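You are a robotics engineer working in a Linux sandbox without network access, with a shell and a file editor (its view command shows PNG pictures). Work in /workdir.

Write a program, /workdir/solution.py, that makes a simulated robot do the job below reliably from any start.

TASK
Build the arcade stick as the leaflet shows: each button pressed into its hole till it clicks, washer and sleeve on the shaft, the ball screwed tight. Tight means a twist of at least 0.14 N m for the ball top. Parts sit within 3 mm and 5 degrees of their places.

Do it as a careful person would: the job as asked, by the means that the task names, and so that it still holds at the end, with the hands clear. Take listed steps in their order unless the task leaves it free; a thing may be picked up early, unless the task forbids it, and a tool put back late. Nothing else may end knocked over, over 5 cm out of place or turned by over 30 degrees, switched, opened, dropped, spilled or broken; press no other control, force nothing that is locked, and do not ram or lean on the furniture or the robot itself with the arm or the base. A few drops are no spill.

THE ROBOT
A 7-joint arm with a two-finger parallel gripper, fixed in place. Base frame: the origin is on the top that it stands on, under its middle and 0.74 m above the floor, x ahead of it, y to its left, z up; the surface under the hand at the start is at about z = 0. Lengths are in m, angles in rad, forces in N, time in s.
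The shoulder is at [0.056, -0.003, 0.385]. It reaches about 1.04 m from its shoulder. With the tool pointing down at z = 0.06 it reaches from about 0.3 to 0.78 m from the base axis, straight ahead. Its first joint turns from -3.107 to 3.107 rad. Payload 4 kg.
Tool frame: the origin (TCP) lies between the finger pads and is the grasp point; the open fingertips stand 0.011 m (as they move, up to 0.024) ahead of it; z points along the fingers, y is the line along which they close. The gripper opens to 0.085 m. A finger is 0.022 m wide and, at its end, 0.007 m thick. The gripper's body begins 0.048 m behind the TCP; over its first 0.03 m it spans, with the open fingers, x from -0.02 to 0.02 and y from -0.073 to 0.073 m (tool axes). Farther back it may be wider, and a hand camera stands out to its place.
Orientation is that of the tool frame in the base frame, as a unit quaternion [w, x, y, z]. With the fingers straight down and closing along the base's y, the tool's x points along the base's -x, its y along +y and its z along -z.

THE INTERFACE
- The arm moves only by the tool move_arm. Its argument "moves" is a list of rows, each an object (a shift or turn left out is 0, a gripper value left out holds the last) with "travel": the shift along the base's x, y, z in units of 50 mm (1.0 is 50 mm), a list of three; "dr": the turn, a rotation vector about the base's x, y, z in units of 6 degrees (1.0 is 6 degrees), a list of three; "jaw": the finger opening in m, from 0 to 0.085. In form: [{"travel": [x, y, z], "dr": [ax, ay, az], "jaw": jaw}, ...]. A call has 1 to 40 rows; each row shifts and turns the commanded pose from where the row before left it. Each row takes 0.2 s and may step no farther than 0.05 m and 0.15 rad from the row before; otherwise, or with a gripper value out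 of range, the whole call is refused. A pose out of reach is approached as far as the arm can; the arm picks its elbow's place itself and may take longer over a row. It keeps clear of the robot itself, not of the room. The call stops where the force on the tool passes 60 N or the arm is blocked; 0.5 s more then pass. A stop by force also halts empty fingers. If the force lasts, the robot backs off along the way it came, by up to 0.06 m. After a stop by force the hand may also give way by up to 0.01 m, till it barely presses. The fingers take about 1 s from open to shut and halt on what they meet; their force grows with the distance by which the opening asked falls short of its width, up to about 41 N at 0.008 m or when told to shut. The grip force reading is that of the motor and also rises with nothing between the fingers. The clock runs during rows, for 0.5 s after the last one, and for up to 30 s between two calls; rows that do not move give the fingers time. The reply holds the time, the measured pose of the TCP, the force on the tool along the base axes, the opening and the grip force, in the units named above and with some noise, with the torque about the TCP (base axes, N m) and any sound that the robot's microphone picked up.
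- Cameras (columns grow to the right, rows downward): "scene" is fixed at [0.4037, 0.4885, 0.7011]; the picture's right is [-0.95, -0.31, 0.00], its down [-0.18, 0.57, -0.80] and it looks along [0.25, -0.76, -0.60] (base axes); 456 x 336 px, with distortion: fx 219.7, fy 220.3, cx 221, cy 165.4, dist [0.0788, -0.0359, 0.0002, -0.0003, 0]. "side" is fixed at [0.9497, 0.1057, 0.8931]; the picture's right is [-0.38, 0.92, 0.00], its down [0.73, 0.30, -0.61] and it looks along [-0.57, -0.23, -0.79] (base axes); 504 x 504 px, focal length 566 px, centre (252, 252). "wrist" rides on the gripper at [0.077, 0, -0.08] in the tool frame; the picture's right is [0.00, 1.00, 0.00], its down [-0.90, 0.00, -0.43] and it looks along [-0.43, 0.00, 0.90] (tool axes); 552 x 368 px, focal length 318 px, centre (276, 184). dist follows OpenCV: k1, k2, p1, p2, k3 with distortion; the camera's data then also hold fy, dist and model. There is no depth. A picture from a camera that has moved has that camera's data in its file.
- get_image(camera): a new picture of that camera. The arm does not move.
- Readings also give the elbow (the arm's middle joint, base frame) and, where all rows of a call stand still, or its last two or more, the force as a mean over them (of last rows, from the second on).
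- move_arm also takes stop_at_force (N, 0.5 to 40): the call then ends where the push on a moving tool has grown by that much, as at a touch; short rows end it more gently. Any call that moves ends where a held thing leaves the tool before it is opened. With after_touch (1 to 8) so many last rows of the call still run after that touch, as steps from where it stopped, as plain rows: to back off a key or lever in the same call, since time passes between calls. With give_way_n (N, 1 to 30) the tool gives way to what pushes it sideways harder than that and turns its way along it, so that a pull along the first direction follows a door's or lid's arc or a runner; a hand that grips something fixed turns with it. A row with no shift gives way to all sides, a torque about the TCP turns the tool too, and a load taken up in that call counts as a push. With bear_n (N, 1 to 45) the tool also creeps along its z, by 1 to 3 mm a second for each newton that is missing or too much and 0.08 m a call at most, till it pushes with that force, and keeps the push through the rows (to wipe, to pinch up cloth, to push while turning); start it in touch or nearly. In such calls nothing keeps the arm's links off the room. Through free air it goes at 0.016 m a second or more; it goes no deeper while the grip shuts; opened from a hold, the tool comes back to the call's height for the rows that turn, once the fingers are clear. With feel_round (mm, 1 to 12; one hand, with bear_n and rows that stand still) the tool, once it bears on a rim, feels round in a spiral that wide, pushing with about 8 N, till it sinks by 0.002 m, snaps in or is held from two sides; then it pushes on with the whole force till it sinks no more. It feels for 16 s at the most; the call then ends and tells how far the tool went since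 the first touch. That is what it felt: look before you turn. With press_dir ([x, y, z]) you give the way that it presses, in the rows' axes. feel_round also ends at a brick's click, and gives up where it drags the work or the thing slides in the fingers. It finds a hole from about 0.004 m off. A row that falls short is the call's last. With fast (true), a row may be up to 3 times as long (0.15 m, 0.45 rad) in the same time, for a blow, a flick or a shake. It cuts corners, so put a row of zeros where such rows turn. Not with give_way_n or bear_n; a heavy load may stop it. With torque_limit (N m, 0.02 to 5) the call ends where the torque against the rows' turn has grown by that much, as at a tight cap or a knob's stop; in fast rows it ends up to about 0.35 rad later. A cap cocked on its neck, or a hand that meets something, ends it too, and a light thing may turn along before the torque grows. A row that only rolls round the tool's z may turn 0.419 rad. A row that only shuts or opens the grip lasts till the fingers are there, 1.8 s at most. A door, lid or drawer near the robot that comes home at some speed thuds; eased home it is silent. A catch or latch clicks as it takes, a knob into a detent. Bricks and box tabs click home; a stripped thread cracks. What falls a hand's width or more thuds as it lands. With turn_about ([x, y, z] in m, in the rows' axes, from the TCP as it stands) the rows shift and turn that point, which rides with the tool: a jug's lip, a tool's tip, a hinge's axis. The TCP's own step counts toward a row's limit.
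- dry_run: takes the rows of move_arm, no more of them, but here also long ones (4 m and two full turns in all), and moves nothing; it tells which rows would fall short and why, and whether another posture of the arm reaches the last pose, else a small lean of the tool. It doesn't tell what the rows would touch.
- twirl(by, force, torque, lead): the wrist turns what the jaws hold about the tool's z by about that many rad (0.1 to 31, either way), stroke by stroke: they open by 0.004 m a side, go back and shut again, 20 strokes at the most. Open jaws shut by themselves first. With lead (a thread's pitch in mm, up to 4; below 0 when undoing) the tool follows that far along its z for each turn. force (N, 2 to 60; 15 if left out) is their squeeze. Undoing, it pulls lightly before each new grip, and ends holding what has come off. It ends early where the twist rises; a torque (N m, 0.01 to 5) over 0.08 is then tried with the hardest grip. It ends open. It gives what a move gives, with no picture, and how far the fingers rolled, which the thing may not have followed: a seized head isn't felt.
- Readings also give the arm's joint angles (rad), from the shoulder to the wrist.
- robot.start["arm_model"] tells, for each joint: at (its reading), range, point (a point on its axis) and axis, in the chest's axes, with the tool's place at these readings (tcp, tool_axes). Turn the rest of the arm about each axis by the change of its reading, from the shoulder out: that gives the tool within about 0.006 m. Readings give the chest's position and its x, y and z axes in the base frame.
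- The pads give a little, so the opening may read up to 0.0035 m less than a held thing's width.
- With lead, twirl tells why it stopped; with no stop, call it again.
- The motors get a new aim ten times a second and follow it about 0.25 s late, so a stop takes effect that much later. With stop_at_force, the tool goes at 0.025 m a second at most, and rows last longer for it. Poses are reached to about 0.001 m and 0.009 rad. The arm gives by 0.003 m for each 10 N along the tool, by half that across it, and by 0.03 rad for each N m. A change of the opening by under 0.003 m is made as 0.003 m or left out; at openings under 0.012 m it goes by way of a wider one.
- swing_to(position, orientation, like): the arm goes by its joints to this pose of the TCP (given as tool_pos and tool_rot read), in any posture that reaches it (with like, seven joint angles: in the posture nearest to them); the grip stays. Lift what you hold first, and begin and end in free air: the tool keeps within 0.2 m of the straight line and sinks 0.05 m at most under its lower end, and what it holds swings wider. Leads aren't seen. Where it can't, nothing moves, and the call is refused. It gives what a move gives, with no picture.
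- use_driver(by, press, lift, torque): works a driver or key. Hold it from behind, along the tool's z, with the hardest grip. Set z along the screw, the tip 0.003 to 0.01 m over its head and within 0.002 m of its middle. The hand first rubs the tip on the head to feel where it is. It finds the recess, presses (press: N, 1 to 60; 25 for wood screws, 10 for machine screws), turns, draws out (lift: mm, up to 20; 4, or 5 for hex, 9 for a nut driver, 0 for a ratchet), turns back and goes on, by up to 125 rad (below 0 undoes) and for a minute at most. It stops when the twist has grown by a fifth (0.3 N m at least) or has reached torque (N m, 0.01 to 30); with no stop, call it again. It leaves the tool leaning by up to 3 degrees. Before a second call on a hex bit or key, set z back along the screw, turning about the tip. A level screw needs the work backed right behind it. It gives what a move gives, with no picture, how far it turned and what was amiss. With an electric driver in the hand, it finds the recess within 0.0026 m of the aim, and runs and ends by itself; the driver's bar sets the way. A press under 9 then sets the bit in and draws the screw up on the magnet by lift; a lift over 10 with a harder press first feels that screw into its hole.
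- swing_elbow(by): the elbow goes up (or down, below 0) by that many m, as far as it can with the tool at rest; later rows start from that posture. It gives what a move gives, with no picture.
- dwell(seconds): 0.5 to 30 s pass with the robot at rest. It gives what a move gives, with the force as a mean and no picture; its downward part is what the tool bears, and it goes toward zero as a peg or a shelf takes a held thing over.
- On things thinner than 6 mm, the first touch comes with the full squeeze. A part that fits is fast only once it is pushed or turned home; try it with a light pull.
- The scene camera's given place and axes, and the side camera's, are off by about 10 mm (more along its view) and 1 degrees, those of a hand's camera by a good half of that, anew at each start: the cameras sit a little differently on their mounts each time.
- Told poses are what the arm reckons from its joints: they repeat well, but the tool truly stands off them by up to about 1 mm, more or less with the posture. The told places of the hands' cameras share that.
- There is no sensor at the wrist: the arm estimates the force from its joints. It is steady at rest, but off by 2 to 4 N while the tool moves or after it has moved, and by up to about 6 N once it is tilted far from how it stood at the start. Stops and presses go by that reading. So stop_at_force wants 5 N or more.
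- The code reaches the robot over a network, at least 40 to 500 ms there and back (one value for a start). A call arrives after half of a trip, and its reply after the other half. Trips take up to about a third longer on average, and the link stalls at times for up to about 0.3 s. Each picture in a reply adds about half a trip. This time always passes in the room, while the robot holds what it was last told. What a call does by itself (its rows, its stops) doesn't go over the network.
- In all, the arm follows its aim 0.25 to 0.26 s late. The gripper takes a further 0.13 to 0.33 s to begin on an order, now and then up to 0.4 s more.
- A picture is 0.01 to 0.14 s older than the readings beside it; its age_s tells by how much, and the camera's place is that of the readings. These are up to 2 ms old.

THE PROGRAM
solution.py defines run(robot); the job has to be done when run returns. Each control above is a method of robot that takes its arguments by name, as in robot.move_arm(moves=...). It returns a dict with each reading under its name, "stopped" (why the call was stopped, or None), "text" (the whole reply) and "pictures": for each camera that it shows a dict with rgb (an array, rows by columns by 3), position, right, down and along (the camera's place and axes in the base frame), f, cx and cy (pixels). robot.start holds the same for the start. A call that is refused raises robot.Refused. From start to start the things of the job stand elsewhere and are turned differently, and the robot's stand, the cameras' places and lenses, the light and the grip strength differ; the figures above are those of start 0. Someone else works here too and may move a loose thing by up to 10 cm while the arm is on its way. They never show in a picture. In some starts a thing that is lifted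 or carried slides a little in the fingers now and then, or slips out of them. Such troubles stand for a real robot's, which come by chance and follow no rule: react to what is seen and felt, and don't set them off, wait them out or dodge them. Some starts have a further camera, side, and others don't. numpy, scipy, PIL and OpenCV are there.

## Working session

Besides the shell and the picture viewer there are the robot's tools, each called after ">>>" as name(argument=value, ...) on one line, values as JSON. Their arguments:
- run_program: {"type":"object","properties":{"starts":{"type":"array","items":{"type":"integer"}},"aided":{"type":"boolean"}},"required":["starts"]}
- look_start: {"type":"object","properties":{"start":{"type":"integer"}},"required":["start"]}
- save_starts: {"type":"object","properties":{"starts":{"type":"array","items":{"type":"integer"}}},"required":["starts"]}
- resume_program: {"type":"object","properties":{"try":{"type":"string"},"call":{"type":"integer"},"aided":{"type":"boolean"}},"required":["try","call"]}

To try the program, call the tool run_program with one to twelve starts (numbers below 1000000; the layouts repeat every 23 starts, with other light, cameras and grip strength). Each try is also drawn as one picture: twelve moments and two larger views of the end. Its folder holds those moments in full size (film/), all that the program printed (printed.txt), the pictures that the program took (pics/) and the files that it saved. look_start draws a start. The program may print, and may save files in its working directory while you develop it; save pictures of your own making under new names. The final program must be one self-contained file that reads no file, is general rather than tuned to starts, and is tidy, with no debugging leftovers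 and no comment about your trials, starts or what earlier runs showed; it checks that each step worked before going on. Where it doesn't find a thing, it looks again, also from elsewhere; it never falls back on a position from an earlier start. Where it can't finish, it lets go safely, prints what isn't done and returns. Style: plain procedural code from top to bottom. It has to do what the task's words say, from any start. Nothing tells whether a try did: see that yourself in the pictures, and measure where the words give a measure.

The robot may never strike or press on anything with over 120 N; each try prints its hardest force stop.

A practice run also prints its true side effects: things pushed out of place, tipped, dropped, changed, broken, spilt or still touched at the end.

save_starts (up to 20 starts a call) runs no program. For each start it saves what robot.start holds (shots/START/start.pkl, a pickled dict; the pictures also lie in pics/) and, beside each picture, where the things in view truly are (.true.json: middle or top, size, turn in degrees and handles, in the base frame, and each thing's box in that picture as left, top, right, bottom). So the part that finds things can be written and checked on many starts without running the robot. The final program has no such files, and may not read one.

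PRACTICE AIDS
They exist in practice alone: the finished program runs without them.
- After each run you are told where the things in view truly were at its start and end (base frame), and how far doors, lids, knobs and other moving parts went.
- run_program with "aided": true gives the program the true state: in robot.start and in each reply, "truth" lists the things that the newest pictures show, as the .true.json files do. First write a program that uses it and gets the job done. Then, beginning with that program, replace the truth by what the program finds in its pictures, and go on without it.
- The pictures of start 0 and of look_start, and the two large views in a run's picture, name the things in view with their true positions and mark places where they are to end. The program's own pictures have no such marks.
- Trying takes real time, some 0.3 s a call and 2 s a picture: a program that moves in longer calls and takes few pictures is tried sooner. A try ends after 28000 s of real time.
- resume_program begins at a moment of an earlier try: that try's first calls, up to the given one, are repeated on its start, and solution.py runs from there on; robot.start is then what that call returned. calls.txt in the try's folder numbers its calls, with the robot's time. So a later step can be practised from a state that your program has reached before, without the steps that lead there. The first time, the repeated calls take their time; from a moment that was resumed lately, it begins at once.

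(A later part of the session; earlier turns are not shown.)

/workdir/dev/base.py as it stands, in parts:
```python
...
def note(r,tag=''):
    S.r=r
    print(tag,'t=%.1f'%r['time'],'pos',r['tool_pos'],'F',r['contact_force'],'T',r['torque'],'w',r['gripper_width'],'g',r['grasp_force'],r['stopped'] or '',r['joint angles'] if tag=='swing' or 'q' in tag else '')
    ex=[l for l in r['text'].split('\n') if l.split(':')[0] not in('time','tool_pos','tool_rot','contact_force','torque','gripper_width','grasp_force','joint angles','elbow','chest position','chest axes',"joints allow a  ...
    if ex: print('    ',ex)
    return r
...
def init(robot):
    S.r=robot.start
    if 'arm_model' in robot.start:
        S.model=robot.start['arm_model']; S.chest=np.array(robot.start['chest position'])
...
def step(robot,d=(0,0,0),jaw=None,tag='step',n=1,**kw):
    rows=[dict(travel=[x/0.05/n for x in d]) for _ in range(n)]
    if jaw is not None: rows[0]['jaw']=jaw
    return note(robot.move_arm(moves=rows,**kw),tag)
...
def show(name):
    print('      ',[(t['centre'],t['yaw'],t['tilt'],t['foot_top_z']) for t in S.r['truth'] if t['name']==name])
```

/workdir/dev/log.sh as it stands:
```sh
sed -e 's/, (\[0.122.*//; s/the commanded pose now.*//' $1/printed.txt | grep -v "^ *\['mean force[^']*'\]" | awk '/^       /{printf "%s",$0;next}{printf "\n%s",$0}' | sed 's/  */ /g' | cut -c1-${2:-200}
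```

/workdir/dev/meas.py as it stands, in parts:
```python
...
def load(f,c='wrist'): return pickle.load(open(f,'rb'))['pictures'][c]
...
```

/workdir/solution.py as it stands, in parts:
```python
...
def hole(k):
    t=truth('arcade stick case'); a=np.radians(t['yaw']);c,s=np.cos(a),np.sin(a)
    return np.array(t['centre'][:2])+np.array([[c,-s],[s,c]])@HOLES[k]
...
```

View /workdir/view/a.png

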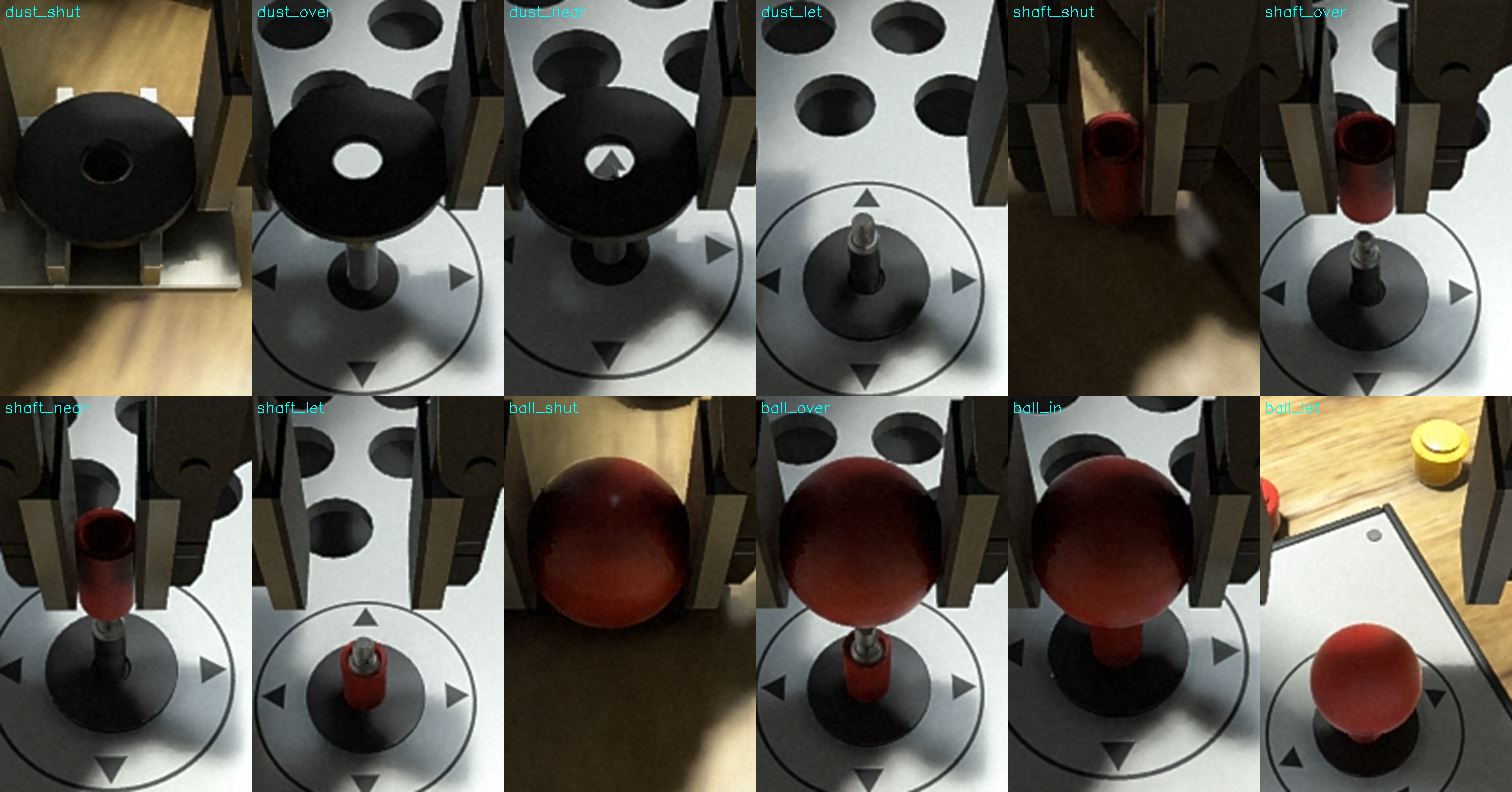

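```bash
cd /workdir && tail -7 runs/007_start0/calls.txt; cat dev/base.py > solution.py; cat >> solution.py <<'EOF'
def roll(robot,a,tag='roll',**kw):
    return note(robot.move_arm(moves=[dict(dr=[0,0,-np.degrees(a)/6]),{},{},{}],**kw),tag+' %.3f q'%a)
def run(robot):
    init(robot); name='ball top'
    print('free')
    for a in (-.2,.03,.03,.1): roll(robot,a)
    step(robot,jaw=0.0); note(robot.dwell(seconds=1))
    for i in range(10): roll(robot,0.008); show(name)
    step(robot,jaw=0.045); note(robot.dwell(seconds=1))
    for t in (0.3,0.45,0.7,1.2):
        note(robot.twirl(by=3,force=20,torque=t,lead=1.0),'twirl q %.2f'%t); show(name)
EOF
```

```text
81 80.0 s get_image
82 144.8 s twirl
83 210.0 s twirl
84 265.0 s twirl
85 266.2 s move_arm
86 267.1 s move_arm
87 267.2 s get_image
```

>>> resume_program(try="007_start0", call=84, aided=true)

```text
start 0: the program ran to its end; ended at 358 s after 22 calls; force stops 0; side effects: none; picture: runs/008_start0/film.png
truly, at the start (base frame, m): arcade stick case middle [0.375, -0.205, 0.047], turned 180.0 degrees; dust washer middle [0.599, -0.204, 0.016], turned -71.0 degrees; shaft sleeve middle [0.448, -0.341, 0.012], turned -66.0 degrees; red arcade button middle [0.466, -0.046, 0.014], turned -103.0 degrees; yellow arcade button middle [0.581, -0.05, 0.014], turned 109.0 degrees; green arcade button middle [0.346, -0.049, 0.014], turned -31.0 degrees; blue arcade button middle [0.177, -0.249, 0.014], turned 79.0 degrees; blue arcade button middle [0.139, -0.121, 0.014], turned -40.0 degrees; green arcade button middle [0.747, -0.295, 0.014], turned -176.0 degrees; yellow arcade button middle [0.354, -0.353, 0.014], turned 9.0 degrees; red arcade button middle [0.122, -0.385, 0.014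], turned -145.0 degrees; small arcade button middle [0.142, -0.449, 0.014], turned 2.0 degrees; ball top middle [0.658, -0.065, 0.016], turned 111.0 degrees; arcade stick leaflet middle [0.408, -0.5, 0.133], turned -179.0 degrees; black lotion pump middle [0.033, -0.265, 0.111], slid to -0.0 (shut 0.0, open 0.006); black lotion top middle [0.033, -0.27, 0.053], turned 90.0 degrees
truly, at the end (base frame, m): arcade stick case middle [0.375, -0.205, 0.047], turned -180.0 degrees; dust washer middle [0.463, -0.201, 0.058], turned -105.0 degrees; shaft sleeve middle [0.463, -0.201, 0.071], turned -33.0 degrees; red arcade button middle [0.466, -0.046, 0.014], turned -103.0 degrees; yellow arcade button middle [0.581, -0.05, 0.014], turned 109.0 degrees; green arcade button middle [0.346, -0.049, 0.014], turned -31.0 degrees; blue arcade button middle [0.177, -0.249, 0.014], turned 79.0 degrees; blue arcade button middle [0.139, -0.121, 0.014], turned -40.0 degrees; green arcade button middle [0.747, -0.295, 0.014], turned -176.0 degrees; yellow arcade button middle [0.354, -0.353, 0.014], turned 9.0 degrees; red arcade button middle [0.122, -0.385, 0.014], turned -145.0 degrees; small arcade button middle [0.142, -0.449, 0.014], turned 2.0 degrees; ball top middle [0.463, -0.201, 0.1], turned 111.0 degrees; washer rest middle [0.599, -0.204, 0.007], turned -71.0 degrees; arcade stick leaflet middle [0.408, -0.5, 0.133], turned -179.0 degrees; black lotion pump middle [0.033, -0.265, 0.111], slid to -0.0 (shut 0.0, open 0.006)
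truly, parts that move: black lotion pump slides from 0 (shut) to 6 (open) mm: -0 at the start, -0 to -0 on the way, -0 at the end
    [([0.463, -0.201, 0.1], 111.0, 0, [0.084, 0.117])]
roll 0.008 q t=285.8 pos [0.4617, -0.2008, 0.1172] F [1.3, -0.2, 3.4] T [0.05, 0.51, -0.02] w 0.034 g 41.0  [-0.157, 0.766, 0.463, 1.899, -0.606, 0.581, -1.019]
     ['mean force: [1.33, -0.34, 3.32]']
       [([0.463, -0.201, 0.1], 110.0, 0, [0.084, 0.117])]
roll 0.008 q t=287.1 pos [0.4616, -0.2008, 0.1172] F [1.3, -0.6, 3.1] T [0.0, 0.48, 0.3] w 0.034 g 40.8  [-0.155, 0.766, 0.463, 1.901, -0.606, 0.579, -1.021]
     ['mean force: [1.25, -0.58, 3.35]']
       [([0.463, -0.201, 0.1], 110.0, 0, [0.084, 0.117])]
step t=288.1 pos [0.4619, -0.2007, 0.1161] F [2.9, 0.3, 0.6] T [-0.08, 0.51, -0.1] w 0.0449 g 0.1  
     ['mean force: [2.18, 0.13, 1.52]']
 t=289.7 pos [0.4619, -0.2007, 0.1161] F [2.9, 0.2, 0.6] T [-0.07, 0.51, -0.12] w 0.0449 g 0.1  
     ['mean force: [2.98, 0.28, 0.61]']
twirl q 0.30 t=302.7 pos [0.4624, -0.2, 0.1166] F [3.3, 0.1, 1.5] T [0.0, 0.51, -0.12] w 0.0508 g 0.1 the twist at the wrist rose to the torque asked for [-0.14, 0.77, 0.483, 1.906, -0.637, 0.579, -1.084]
     ['mean force: [3.4, 0.25, 1.57]', 'fingers rolled: 0.017', 'strokes: 2', 'stopped: the twist at the wrist rose to the torque asked for']
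       [([0.463, -0.201, 0.1], 112.0, 0, [0.084, 0.117])]
twirl q 0.45 t=315.3 pos [0.4625, -0.2001, 0.1166] F [3.1, 0.6, 0.0] T [-0.11, 0.42, 0.04] w 0.0508 g 0.1 the twist at the wrist rose to the torque asked for [-0.119, 0.775, 0.515, 1.909, -0.672, 0.588, -1.169]
     ['mean force: [3.16, 0.51, -0.04]', 'fingers rolled: 0.035', 'strokes: 2', 'stopped: the twist at the wrist rose to the torque asked for']
       [([0.463, -0.201, 0.1], 112.0, 0, [0.084, 0.117])]
twirl q 0.70 t=328.5 pos [0.4624, -0.2, 0.1161] F [1.7, 0.5, 0.0] T [-0.09, 0.2, -0.05] w 0.0508 g 0.1 the twist at the wrist rose to the torque asked for [-0.058, 0.794, 0.6, 1.92, -0.764, 0.609, -1.424]
     ['mean force: [2.07, 0.75, -0.11]', 'fingers rolled: 0.192', 'strokes: 2', 'stopped: the twist at the wrist rose to the torque asked for']
       [([0.463, -0.201, 0.1], 114.0, 0, [0.084, 0.117])]
twirl q 1.20 t=358.3 pos [0.4629, -0.1997, 0.1169] F [3.9, -0.6, 0.7] T [0.23, 0.59, -0.14] w 0.0508 g 0.1 it turns too hard, or the strokes slip, at about 0.96 N m [-0.101, 0.777, 0.538, 1.918, -0.705, 0.586, -1.239]
     ['mean force: [3.86, -0.47, 0.59]', 'fingers rolled: 1.571', 'strokes: 4', 'stopped: it turns too hard, or the strokes slip, at about 0.96 N m']
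       [([0.463, -0.201, 0.1], 111.0, 0, [0.084, 0.117])]
```

```bash
cd /workdir && sh dev/log.sh $(ls -d runs/* | tail -1) 260 | sed 's/pos \[[^]]*\]//; s/\[[-0-9.]*, [-0-9.]*, [-0-9.]*, [-0-9.]*, [-0-9.]*, [-0-9.]*,/[/' | head -22
```

```text
free
roll -0.200 q t=266.4  F [1.9, -0.3, -0.1] T [0.22, 0.38, -0.06] w 0.0499 g 0.1 [ -0.852]
roll 0.030 q t=267.7  F [1.8, -0.5, 0.3] T [0.22, 0.33, -0.08] w 0.0499 g 0.1 [ -0.876]
roll 0.030 q t=269.1  F [2.5, -0.7, 0.6] T [0.19, 0.45, -0.13] w 0.0499 g 0.2 [ -0.895]
roll 0.100 q t=270.5  F [1.8, -0.1, 0.0] T [0.05, 0.38, -0.05] w 0.0499 g 0.0 [ -0.974]
step t=271.8  F [1.0, 0.2, 0.6] T [0.04, 0.35, -0.08] w 0.034 g 40.7 
 t=273.4  F [0.5, 0.3, 0.6] T [0.01, 0.33, -0.07] w 0.034 g 41.4 
roll 0.008 q t=274.8  F [0.4, 0.3, 2.7] T [0.04, 0.37, 0.09] w 0.034 g 40.3 [ -0.974] [([0.463, -0.201, 0.1], 113.0, 0, [0.084, 0.117])]
roll 0.008 q t=276.2  F [0.4, 0.4, 2.7] T [0.02, 0.38, 0.04] w 0.034 g 41.3 [ -0.974] [([0.463, -0.201, 0.1], 113.0, 0, [0.084, 0.117])]
roll 0.008 q t=277.5  F [0.4, 0.1, 2.9] T [0.04, 0.41, 0.14] w 0.034 g 41.4 [ -0.986] [([0.463, -0.201, 0.1], 113.0, 0, [0.084, 0.117])]
roll 0.008 q t=278.9  F [0.4, 0.1, 3.0] T [0.04, 0.41, 0.16] w 0.034 g 41.1 [ -0.986] [([0.463, -0.201, 0.1], 113.0, 0, [0.084, 0.117])]
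roll 0.008 q t=280.3  F [0.7, -0.1, 2.9] T [0.04, 0.46, 0.1] w 0.034 g 40.7 [ -0.995] [([0.463, -0.201, 0.1], 112.0, 0, [0.084, 0.117])]
roll 0.008 q t=281.6  F [1.0, -0.1, 3.1] T [0.07, 0.49, 0.12] w 0.034 g 41.0 [ -1.004] [([0.463, -0.201, 0.1], 112.0, 0, [0.084, 0.117])]
roll 0.008 q t=283.0  F [1.1, -0.1, 3.2] T [0.06, 0.49, 0.08] w 0.034 g 40.9 [ -1.012] [([0.463, -0.201, 0.1], 111.0, 0, [0.084, 0.117])]
roll 0.008 q t=284.4  F [1.2, -0.1, 3.1] T [0.07, 0.51, 0.02] w 0.034 g 41.2 [ -1.012] [([0.463, -0.201, 0.1], 111.0, 0, [0.084, 0.117])]
roll 0.008 q t=285.8  F [1.3, -0.2, 3.4] T [0.05, 0.51, -0.02] w 0.034 g 41.0 [ -1.019] [([0.463, -0.201, 0.1], 110.0, 0, [0.084, 0.117])]
roll 0.008 q t=287.1  F [1.3, -0.6, 3.1] T [0.0, 0.48, 0.3] w 0.034 g 40.8 [ -1.021] [([0.463, -0.201, 0.1], 110.0, 0, [0.084, 0.117])]
step t=288.1  F [2.9, 0.3, 0.6] T [-0.08, 0.51, -0.1] w 0.0449 g 0.1 
 t=289.7  F [2.9, 0.2, 0.6] T [-0.07, 0.51, -0.12] w 0.0449 g 0.1 
twirl q 0.30 t=302.7  F [3.3, 0.1, 1.5] T [0.0, 0.51, -0.12] w 0.0508 g 0.1 the twist at the wrist rose to the torque asked for [ -1.084]
 ['mean force: [3.4, 0.25, 1.57]', 'fingers rolled: 0.017', 'strokes: 2', 'stopped: the twist at the wrist rose to the torque asked for'] [([0.463, -0.201, 0.1], 112.0, 0, [0.084, 0.117])]
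```

```bash
cd /workdir && mkdir -p src && cat > src/00_head.py <<'EOF'
"""Builds the arcade stick in the leaflet's order: buttons, washer, sleeve, ball.

Everything is found with the wrist camera. Lengths are in m, angles in rad.
"""
from types import SimpleNamespace

import cv2
import numpy as np
from scipy import ndimage
from scipy.spatial.transform import Rotation

UP = np.array([0.0, 0.0, 1.0])

# The arm and its hand camera.
SHOULDER = np.array([0.06, 0.0, 0.3847])
UPPER_ARM, FOREARM, HAND = 0.4207, 0.3144, 0.3095
CAMERA_AT = np.array([0.077, 0.0, -0.08])
CAMERA_ALONG = np.array([-0.43, 0.0, 0.903])

# The case in its own axes, as the leaflet shows it from above.
CASE_HALF = np.array([0.145, 0.1])
PANEL_Z, SHAFT_SHOULDER_Z, SHAFT_TOP_Z = 0.056, 0.084, 0.094
SHAFT = np.array([-0.088, -0.004])
HOLES = [("white", -0.016, 0.066),
         ("red", -0.016, 0.008), ("yellow", 0.024, 0.024),
         ("green", 0.064, 0.024), ("blue", 0.104, 0.018),
         ("blue", -0.016, -0.036), ("green", 0.024, -0.020),
         ("yellow", 0.064, -0.020), ("red", 0.104, -0.026)]
HOLE_XY = np.array([hole[1:] for hole in HOLES])
EOF
cat > src/10_geom.py <<'EOF'


# ---------------------------------------------------------------- geometry

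def unit(v):
    return v / np.maximum(np.linalg.norm(v, axis=-1, keepdims=True), 1e-12)


def wrap(angle):
    return (angle + np.pi) % (2 * np.pi) - np.pi


def turn(vector):
    return Rotation.from_rotvec(vector).as_matrix()


def heading(angle):
    return np.stack([np.cos(angle), np.sin(angle), np.zeros_like(angle)], -1)


def bearing(point):
    """The direction in which a point lies from the shoulder."""
    return np.arctan2(point[1] - SHOULDER[1], point[0] - SHOULDER[0])


def flat_distance(a, b):
    return np.linalg.norm(np.asarray(a)[..., :2] - np.asarray(b)[..., :2], axis=-1)


def tool_axes(yaw, lean=0.0):
    """Fingers down, the camera on the side of yaw, the fingertips leant toward that side."""
    return turn(UP * yaw) @ turn([0, -lean, 0]) @ np.diag([1.0, -1.0, -1.0])


def on_case(case, xy, z=PANEL_Z):
    """Points of the case (whose pose is x, y, yaw) in the base frame."""
    xy = np.asarray(xy, float)
    flat = xy @ turn(UP * case[2])[:2, :2].T + case[:2]
    return np.concatenate([flat, np.full(xy.shape[:-1] + (1,), z)], -1)


def posture(position, axes):
    """Joint angles with the elbow up for a tool pose, or None if it is out of easy reach."""
    wrist = position - HAND * axes[:, 2] - SHOULDER
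    reach = np.linalg.norm(wrist)
    if not 0.26 < reach < 0.731:
        return None
    q1 = np.arctan2(wrist[1], wrist[0])
    q4 = np.arccos((reach ** 2 - UPPER_ARM ** 2 - FOREARM ** 2) / (2 * UPPER_ARM * FOREARM))
    q2 = (np.arctan2(np.hypot(wrist[0], wrist[1]), wrist[2])
          - np.arctan2(FOREARM * np.sin(q4), UPPER_ARM + FOREARM * np.cos(q4)))
    rest = (turn(UP * q1) @ turn([0, q2 + q4, 0])).T @ axes @ np.diag([-1.0, -1.0, 1.0])
    q5 = -np.arctan(rest[1, 2] / (rest[0, 2] + 1e-9))
    rest = turn(UP * q5) @ rest
    q6 = np.arctan2(rest[0, 2], rest[2, 2])
    q7 = -np.arctan2(rest[1, 0], rest[1, 1])
    if abs(q1) > 2.9 or abs(q6) > 1.95 or abs(q7) > 2.85:
        return None
    return np.array([q1, q2, 0.0, q4, q5, q6, q7])


def pose_at(joints):
    """The tool's position and axes at these joint angles."""
    upper = Rotation.from_euler("ZYZ", joints[:3] * [1, 1, -1]).as_matrix()
    fore = upper @ Rotation.from_euler("YZ", joints[3:5] * [1, -1]).as_matrix()
    hand = fore @ Rotation.from_euler("YZ", joints[5:] * [1, -1]).as_matrix()
    position = SHOULDER + UPPER_ARM * upper[:, 2] + FOREARM * fore[:, 2] + HAND * hand[:, 2]
    return position, hand @ np.diag([-1.0, -1.0, 1.0])


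def fingertip(opening):
    """How far the fingertips stand ahead of the TCP; they advance as the fingers close."""
    return np.sqrt(0.0575 ** 2 - (opening / 2 - 0.0055) ** 2) - 0.033


def finger_profile(opening):
    """Cross-sections of a finger as rows of tool z, inner y, outer y and half width in x."""
    tip, inner = fingertip(opening), opening / 2
    return np.array([[tip, inner, inner + 0.008, 0.011],
                     [tip - 0.018, inner, inner + 0.014, 0.011],
                     [tip - 0.032, inner, inner + 0.021, 0.014],
                     [tip - 0.046, inner, inner + 0.032, 0.019],
                     [-0.065, inner, max(inner + 0.032, 0.066), 0.02]])
EOF
cat > src/30_view.py <<'EOF'


# ---------------------------------------------------------------- pictures

def look(job):
    """A wrist picture with its camera's place and a mask of what the fingers leave in view."""
    picture = job.robot.get_image(camera="wrist")["pictures"]["wrist"]
    told = np.array([picture["right"], picture["down"], picture["along"]], float).T
    view = SimpleNamespace(
        rgb=cv2.GaussianBlur(np.float32(picture["rgb"]), (0, 0), 0.7),
        told_eye=np.array(picture["position"], float),
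        told_axes=Rotation.from_matrix(told).as_matrix(),
        f=picture["f"], centre=np.array([picture["cx"], picture["cy"]]) - 0.5)
    mount_camera(view, job.mount)
    view.clear = finger_free_mask(job, view, 0.001 if job.mount.any() else 0.008)
    return view


def mount_camera(view, mount):
    """Corrects a view for the way the camera truly sits: a shift and a turn in its own axes."""
    view.eye = view.told_eye + view.told_axes @ mount[:3]
    view.axes = view.told_axes @ turn(mount[3:])


def finger_free_mask(job, view, margin):
    position, axes = tool_pose(job)
    profile = finger_profile(job.reading["gripper_width"])
    profile += np.array([1, -1, 2, 1]) * margin
    mask = np.ones(view.rgb.shape[:2], np.uint8)
    for side in (-1, 1):
        for i in range(len(profile) - 1):
            corners = np.array([[sx * half, side * y, z] for z, inner, outer, half in profile[i:i + 2]
                                for y in (inner, outer) for sx in (-1, 1)])
            pixels = project(view, position + corners @ axes.T)
            cv2.fillConvexPoly(mask, cv2.convexHull(np.int32(np.round(pixels))), 0)
    return mask


def project(view, points):
    local = (points - view.eye) @ view.axes
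    return view.f * local[..., :2] / np.maximum(local[..., 2:], 1e-3) + view.centre


def ray(view, pixels):
    flat = (np.asarray(pixels, float) - view.centre) / view.f
    return unit(np.concatenate([flat, np.ones(flat.shape[:-1] + (1,))], -1) @ view.axes.T)


def at_height(view, pixels, z):
    """Where the rays through these pixels come down to the height z."""
    way = ray(view, pixels)
    return view.eye + way * (z - view.eye[2]) / np.minimum(way[..., 2:], -1e-3)


def sample(image, pixels, mode=cv2.INTER_LINEAR):
    """The image's values at a list or a table of pixels; zero outside it."""
    table = np.float32(pixels if pixels.ndim == 3 else pixels[None]).clip(-9, 9999)
    values = cv2.remap(image, table, None, mode)
    return values if pixels.ndim == 3 else values[0]


def in_view(view, pixels):
    return sample(view.clear, pixels, cv2.INTER_NEAREST) > 0


def ground_grid(centre, half, step):
    """A square table of points at z = 0, indexed by x and y."""
    side = np.arange(-half, half + step / 2, step)
    x, y = np.meshgrid(side + centre[0], side + centre[1], indexing="ij")
    return np.stack([x, y, np.zeros_like(x)], -1)


def image_normals(view, points, tangents):
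    """The pixels of a model's edge points and the directions across those edges."""
    pixels = project(view, points)
    along = unit(project(view, points + 1e-4 * tangents) - pixels)
    return pixels, np.stack([-along[:, 1], along[:, 0]], -1)


def strongest(response, offsets):
    """For each row, the offset and height of its highest peak, near ones preferred."""
    middle = response[:, 1:-1]
    peaks = (middle >= response[:, :-2]) & (middle > response[:, 2:])
    nearness = 1 - 0.5 * (offsets[1:-1] / offsets[-1]) ** 2
    best = np.argmax(middle * peaks * nearness, 1)
    rows = np.arange(len(response))
    low, top, high = (response[rows, best + k] for k in range(3))
    between = np.clip(0.5 * (low - high) / np.minimum(low - 2 * top + high, -1e-6), -0.5, 0.5)
    return offsets[best + 1] + between * (offsets[1] - offsets[0]), top * peaks[rows, best]


def robust_step(misfit, x, prior, spread, scale):
    """Gauss-Newton on misfits in pixels, those beyond scale played down, with a prior on x."""
    base = misfit(x)
    slope = np.stack([(misfit(x + d) - base) / 1e-6 for d in np.eye(len(x)) * 1e-6], 1)
    step = np.zeros(len(x))
    for _ in range(4):
        weight = 1 / (1 + ((base + slope @ step) / scale) ** 2)
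        step = np.linalg.solve(slope.T @ (slope * weight[:, None]) + np.diag(spread ** -2.0),
                               (prior - x) / spread ** 2 - slope.T @ (weight * base))
    return x + step
EOF
cat > src/40_case.py <<'EOF'


# ---------------------------------------------------------------- the case

def panel_marks(job):
    """The edges on the panel that no part covers yet.

    Rows of x, y, the edge's direction (dark to its left) and 1 for a thin line.
    """
    circles = [(HOLE_XY[i], 0.012 if i == 0 else 0.015, 0)
               for i in range(len(HOLES)) if i not in job.filled]
    circles.append((SHAFT, 0.037, 1))
    marks = []
    for centre, radius, thin in circles:
        for angle in np.linspace(0, 2 * np.pi, int(radius / 0.0005), endpoint=False):
            marks.append([*(centre + radius * heading(angle)[:2]), angle + np.pi / 2, thin])
    for side, (out, half) in enumerate([(0.141, 0.09), (0.096, 0.135)] * 2):
        angle = side * np.pi / 2
        for along in np.arange(-half, half, 0.009):
            point = out * heading(angle) + along * heading(angle + np.pi / 2)
            marks.append([*point[:2], angle - np.pi / 2, 0])
    return np.array(marks)


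def match_marks(view, case, marks, reach):
    """Looks for each mark within reach pixels.

    Gives the marks found, their pixels and normals, and how many were in view.
    """
    pixels, normals = image_normals(view, on_case(case, marks[:, :2], case[3]),
                                    heading(marks[:, 2] + case[2]))
    offsets = np.arange(-reach - 1, reach + 1.01, 0.5)
    strips = pixels[:, None] + normals[:, None] * offsets[:, None]
    shown = in_view(view, strips).all(1)
    grey = sample(view.rgb.mean(2), strips, cv2.INTER_CUBIC)
    grey /= grey.max(1, keepdims=True) + 12
    rise = np.gradient(grey, 0.5, axis=1)
    response = np.where(marks[:, 3:] > 0, np.gradient(rise, 0.5, axis=1), rise)
    shift, height = strongest(response, offsets)
    found = shown & (height > 0.04)
    return marks[found], (pixels + normals * shift[:, None])[found], normals[found], shown.sum()


def marks_misfit(view, case, match):
    marks, pixels, normals, _ = match
    return ((project(view, on_case(case, marks[:, :2], case[3])) - pixels) * normals).sum(1)


def fit_case(job, view, guess):
    """Refines the case's x, y, yaw and panel height in one view; None unless the marks agree."""
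    marks, case = panel_marks(job), np.array(guess, float)
    for reach in (7, 5, 3, 2, 1.5):
        match = match_marks(view, case, marks, reach)
        if len(match[0]) < 25:
            return None
        case = robust_step(lambda x: marks_misfit(view, x, match), case, guess,
                           np.array([0.02, 0.02, 0.05, 0.002 if job.mount.any() else 0.01]), reach / 4)
    agree = (np.abs(marks_misfit(view, case, match)) < 0.6).sum()
    return case if agree > max(25, 0.55 * match[3]) else None


def find_case(job, view):
    """Searches a view for the pattern of holes, filled or not; gives the case's pose or None."""
    step = 0.0025
    grid = ground_grid(at_height(view, view.centre, PANEL_Z), 0.6, step) + UP * PANEL_Z
    pixels = project(view, grid)
    pale = np.log(sample(view.rgb.min(2), pixels) + 15)
    inside = cv2.GaussianBlur(pale, (0, 0), 0.005 / step)
    around = [np.roll(pale, np.int32(np.round(0.02 / step * heading(angle)[:2])), (0, 1))
              for angle in np.arange(8) * np.pi / 4]
    spots = np.clip(np.sort(around, 0)[1] - inside, 0, 0.5) * in_view(view, pixels)
    spots = cv2.GaussianBlur(spots, (0, 0), 1.2)
    peaks = np.argwhere((spots == ndimage.maximum_filter(spots, 7)) & (spots > 0.15))
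    if not len(peaks):
        return None
    peaks = peaks[np.argsort(-spots[tuple(peaks.T)])[:40]]
    guesses = []
    for yaw in np.arange(-np.pi, np.pi, 0.025):
        pattern = on_case(np.array([0, 0, yaw]), np.vstack([HOLE_XY, SHAFT]))[:, :2] / step
        middles = (peaks[:, None] - pattern[None, 1:9]).reshape(-1, 2)
        scores = sample(spots, (middles[:, None] + pattern)[..., ::-1]).sum(1)
        guesses.append((scores.max(), *(grid[0, 0, :2] + step * middles[scores.argmax()]), yaw))
    for score, x, y, yaw in sorted(guesses, reverse=True)[:4]:
        case = fit_case(job, view, np.array([x, y, yaw, PANEL_Z])) if score > 1.8 else None
        if case is not None:
            return case
    return None


def calibrate(job, sightings):
    """Finds how the camera sits from (view, case pose) pairs; False if the case moved between."""
    marks = panel_marks(job)
    matches = [(view, match_marks(view, case, marks, 1.5)) for view, case in sightings]

    def misfits(x):
        for view, _ in matches:
            mount_camera(view, x[:6])
        return [marks_misfit(view, np.append(x[6:], PANEL_Z), match) for view, match in matches]

    prior = np.concatenate([np.zeros(6), sightings[-1][1][:3]])
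    spread = np.array([0.005] * 3 + [0.01] * 3 + [1.0] * 3)
    x = prior
    for scale in (20, 5, 2, 1):
        x = robust_step(lambda x: np.concatenate(misfits(x)), x, prior, spread, scale)
    if max(np.median(np.abs(misfit)) for misfit in misfits(x)) > 0.8:
        return False
    job.mount, job.case = x[:6], np.append(x[6:], PANEL_Z)
    return True
EOF
cat > src/20_motion.py <<'EOF'


# ---------------------------------------------------------------- motion

def tool_pose(job):
    w, x, y, z = job.reading["tool_rot"]
    return np.array(job.reading["tool_pos"]), Rotation.from_quat([x, y, z, w]).as_matrix()


def slide(job, position, axes=None, pace=0.04, rest=0, jaw=None, **options):
    """Moves the aim of the tool along a straight line, pace m to a row; True if it got there."""
    axes = job.aim_axes if axes is None else axes
    shift = position - job.aim
    spin = Rotation.from_matrix(axes @ job.aim_axes.T).as_rotvec()
    count = int(np.ceil(max(np.linalg.norm(shift) / pace, np.linalg.norm(spin) / 0.12, 1)))
    count = min(count, 40 - rest)
    rows = [{"travel": (shift / count / 0.05).tolist(), "dr": (np.degrees(spin) / count / 6).tolist()}
            for _ in range(count)] + [{} for _ in range(rest)]
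    if jaw is not None:
        rows[0]["jaw"] = float(jaw)
    job.reading = job.robot.move_arm(moves=rows, **options)
    if job.reading["stopped"] or "out of reach" in job.reading["text"]:
        job.aim, job.aim_axes = tool_pose(job)
        return False
    job.aim, job.aim_axes = np.array(position, float), axes
    return True


def swing(job, position, axes):
    """Goes to a pose by the joints, with the elbow up; True if it got there."""
    joints = posture(position, axes)
    if joints is None:
        return False
    x, y, z, w = Rotation.from_matrix(axes).as_quat().tolist()
    try:
        job.reading = job.robot.swing_to(position=position.tolist(), orientation=[w, x, y, z],
                                         like=joints.tolist())
    except job.robot.Refused:
        return False
    arrived = not job.reading["stopped"]
    job.aim, job.aim_axes = (np.array(position), axes) if arrived else tool_pose(job)
    return arrived
EOF
cat > dev/survey_run.py <<'EOF'

def run(robot):
    job = SimpleNamespace(robot=robot, reading=robot.start, mount=np.zeros(6), filled=set(), case=None)
    job.aim, job.aim_axes = tool_pose(job)
    first = bearing(job.aim)
    slide(job, SHOULDER + 0.38 * heading(first) + UP * 0.05)
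    for offset in (0, -0.8, 0.8, -1.6, 1.6):
        way = np.clip(0.5*first + offset,-2,2)
        if swing(job, SHOULDER + 0.38 * heading(way) + UP * 0.07, tool_axes(way, 0.7)):
            job.case = find_case(job, look(job))
            print(offset, job.case)
            if job.case is not None: break
    for attempt in range(3):
        middle = on_case(job.case, [0, 0], 0)
        way = bearing(middle)
        sight=[]
        for roll in (-1.9, 0, 1.9)[::1 if attempt%2==0 else -1]:
            if swing(job, middle + UP * 0.21, tool_axes(way + roll)):
                v=look(job); c=find_case(job,v); print(c)
                if c is not None: sight.append((v,c))
        for k in range(6):
            a = way + 1.57 + k*np.pi/3
            eye = middle + 0.24*heading(a) + UP*0.5
            r = flat_distance(eye, SHOULDER)
            eye = eye + heading(bearing(eye))*max(0.27-r,0)
            target = middle + 0.27*heading(a)
            lean = 0.44 + np.arctan2((target-eye)@heading(bearing(eye)),0.5)+0.1
            for lean in (lean, lean-0.2, lean+0.2, lean+0.4):
                axes = tool_axes(bearing(eye), lean)
                if swing(job, eye - axes @ CAMERA_AT, axes):
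                    v=look(job); c=find_case(job,v); print(k,lean,c,job.reading['joint angles'])
                    if c is not None: sight.append((v,c))
                    break
        ok=calibrate(job,sight); print(ok,job.mount,job.case)
        if ok: break
        job.case=sight[-1][1]
EOF
cat src/*.py dev/survey_run.py > solution.py; cat > dev/t1.py <<'EOF'
import sys,json,time,glob
sys.path.insert(0,'/workdir')
from solution import *
np.set_printoptions(precision=4,suppress=True,linewidth=160)
def mkview(f,mount=np.zeros(6),w=0.085):
    p=json.load(open(f[:-3]+'json')); p['rgb']=cv2.imread(f)[:,:,::-1]
    Rc=np.array([p['right'],p['down'],p['along']]).T
    Rt=Rc@np.array([[0,1,0],[-0.903,0,-0.43],[-0.43,0,0.903]])
    q=Rotation.from_matrix(Rt).as_quat()
    job=SimpleNamespace(robot=SimpleNamespace(get_image=lambda camera:{'pictures':{'wrist':p}}),mount=mount,filled=set(),reading=dict(tool_pos=np.array(p['position'])-Rt@CAMERA_AT,tool_rot=[q[3],*q[:3]],gripper_width=w))
    return job,look(job)
if __name__=='__main__':
    S=[]
    for f in sorted(glob.glob('/workdir/runs/004_start0/pics/*wrist.png'))[2:10]:
        job,v=mkview(f);t=time.time();c=find_case(job,v);print(c,time.time()-t)
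        if c is not None:S.append((v,c))
    print(calibrate(job,S),job.mount,job.case)
EOF
python3 dev/t1.py
```

```text
[ 0.358  -0.1887  3.1321  0.0519] 0.07876062393188477
[ 0.3588 -0.1834  3.1319  0.0513] 0.0691380500793457
[ 0.3594 -0.184   3.1323  0.0517] 0.06300926208496094
[ 0.3549 -0.1904  3.1314  0.0524] 0.06494832038879395
[ 0.3489 -0.1853  3.133   0.0522] 0.08294272422790527
[ 0.3517 -0.18    3.1343  0.0515] 0.07176065444946289
[ 0.3505 -0.181  -3.1486  0.0515] 0.06732559204101562
[ 0.3508 -0.189  -3.1475  0.0517] 0.07001090049743652
True [-0.0041  0.0028 -0.004   0.0017 -0.0041  0.002 ] [ 0.3539 -0.185  -3.1527  0.056 ]
```

```bash
cd /workdir && cat > dev/wrap.py <<'EOF'


_run = run
def run(robot):
    import pickle, sys, io, traceback
    log = []; lines = []
    def slim(r):
        r = dict(r); r['pictures'] = {c: {k: (cv2.imencode('.png', v)[1] if k == 'rgb' else v) for k, v in p.items()} for c, p in r.get('pictures', {}).items() if c == 'wrist'}
        return r
    last = {}
    class Rec:
        Refused = robot.Refused
        start = {k: v for k, v in robot.start.items() if k != 'truth'}
        def __getattr__(self, name):
            def call(**kw):
                who = '<'.join(f.name for f in traceback.extract_stack()[-2:-6:-1])
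                try:
                    r = getattr(robot, name)(**kw)
                except robot.Refused as e:
                    log.append((name, kw, {'refused': str(e)}, who)); raise
                log.append((name, kw, slim(r), who))
                return {k: v for k, v in r.items() if k != 'truth'}
            return call
    log.append(('start', {}, slim(robot.start), ''))
    real = print
    def say(*a): log.append(('print', {}, {'said': ' '.join(map(str, a))}, '')); lines.append(' '.join(map(str, a)))
    globals()['print'] = say
    try:
        _run(Rec())
    finally:
        pickle.dump(log, open('log.pkl', 'wb'))
        real('\n'.join(lines[-1:]))
EOF
cat src/*.py dev/survey_run.py dev/wrap.py > solution.py
```

```text
(no output)
```

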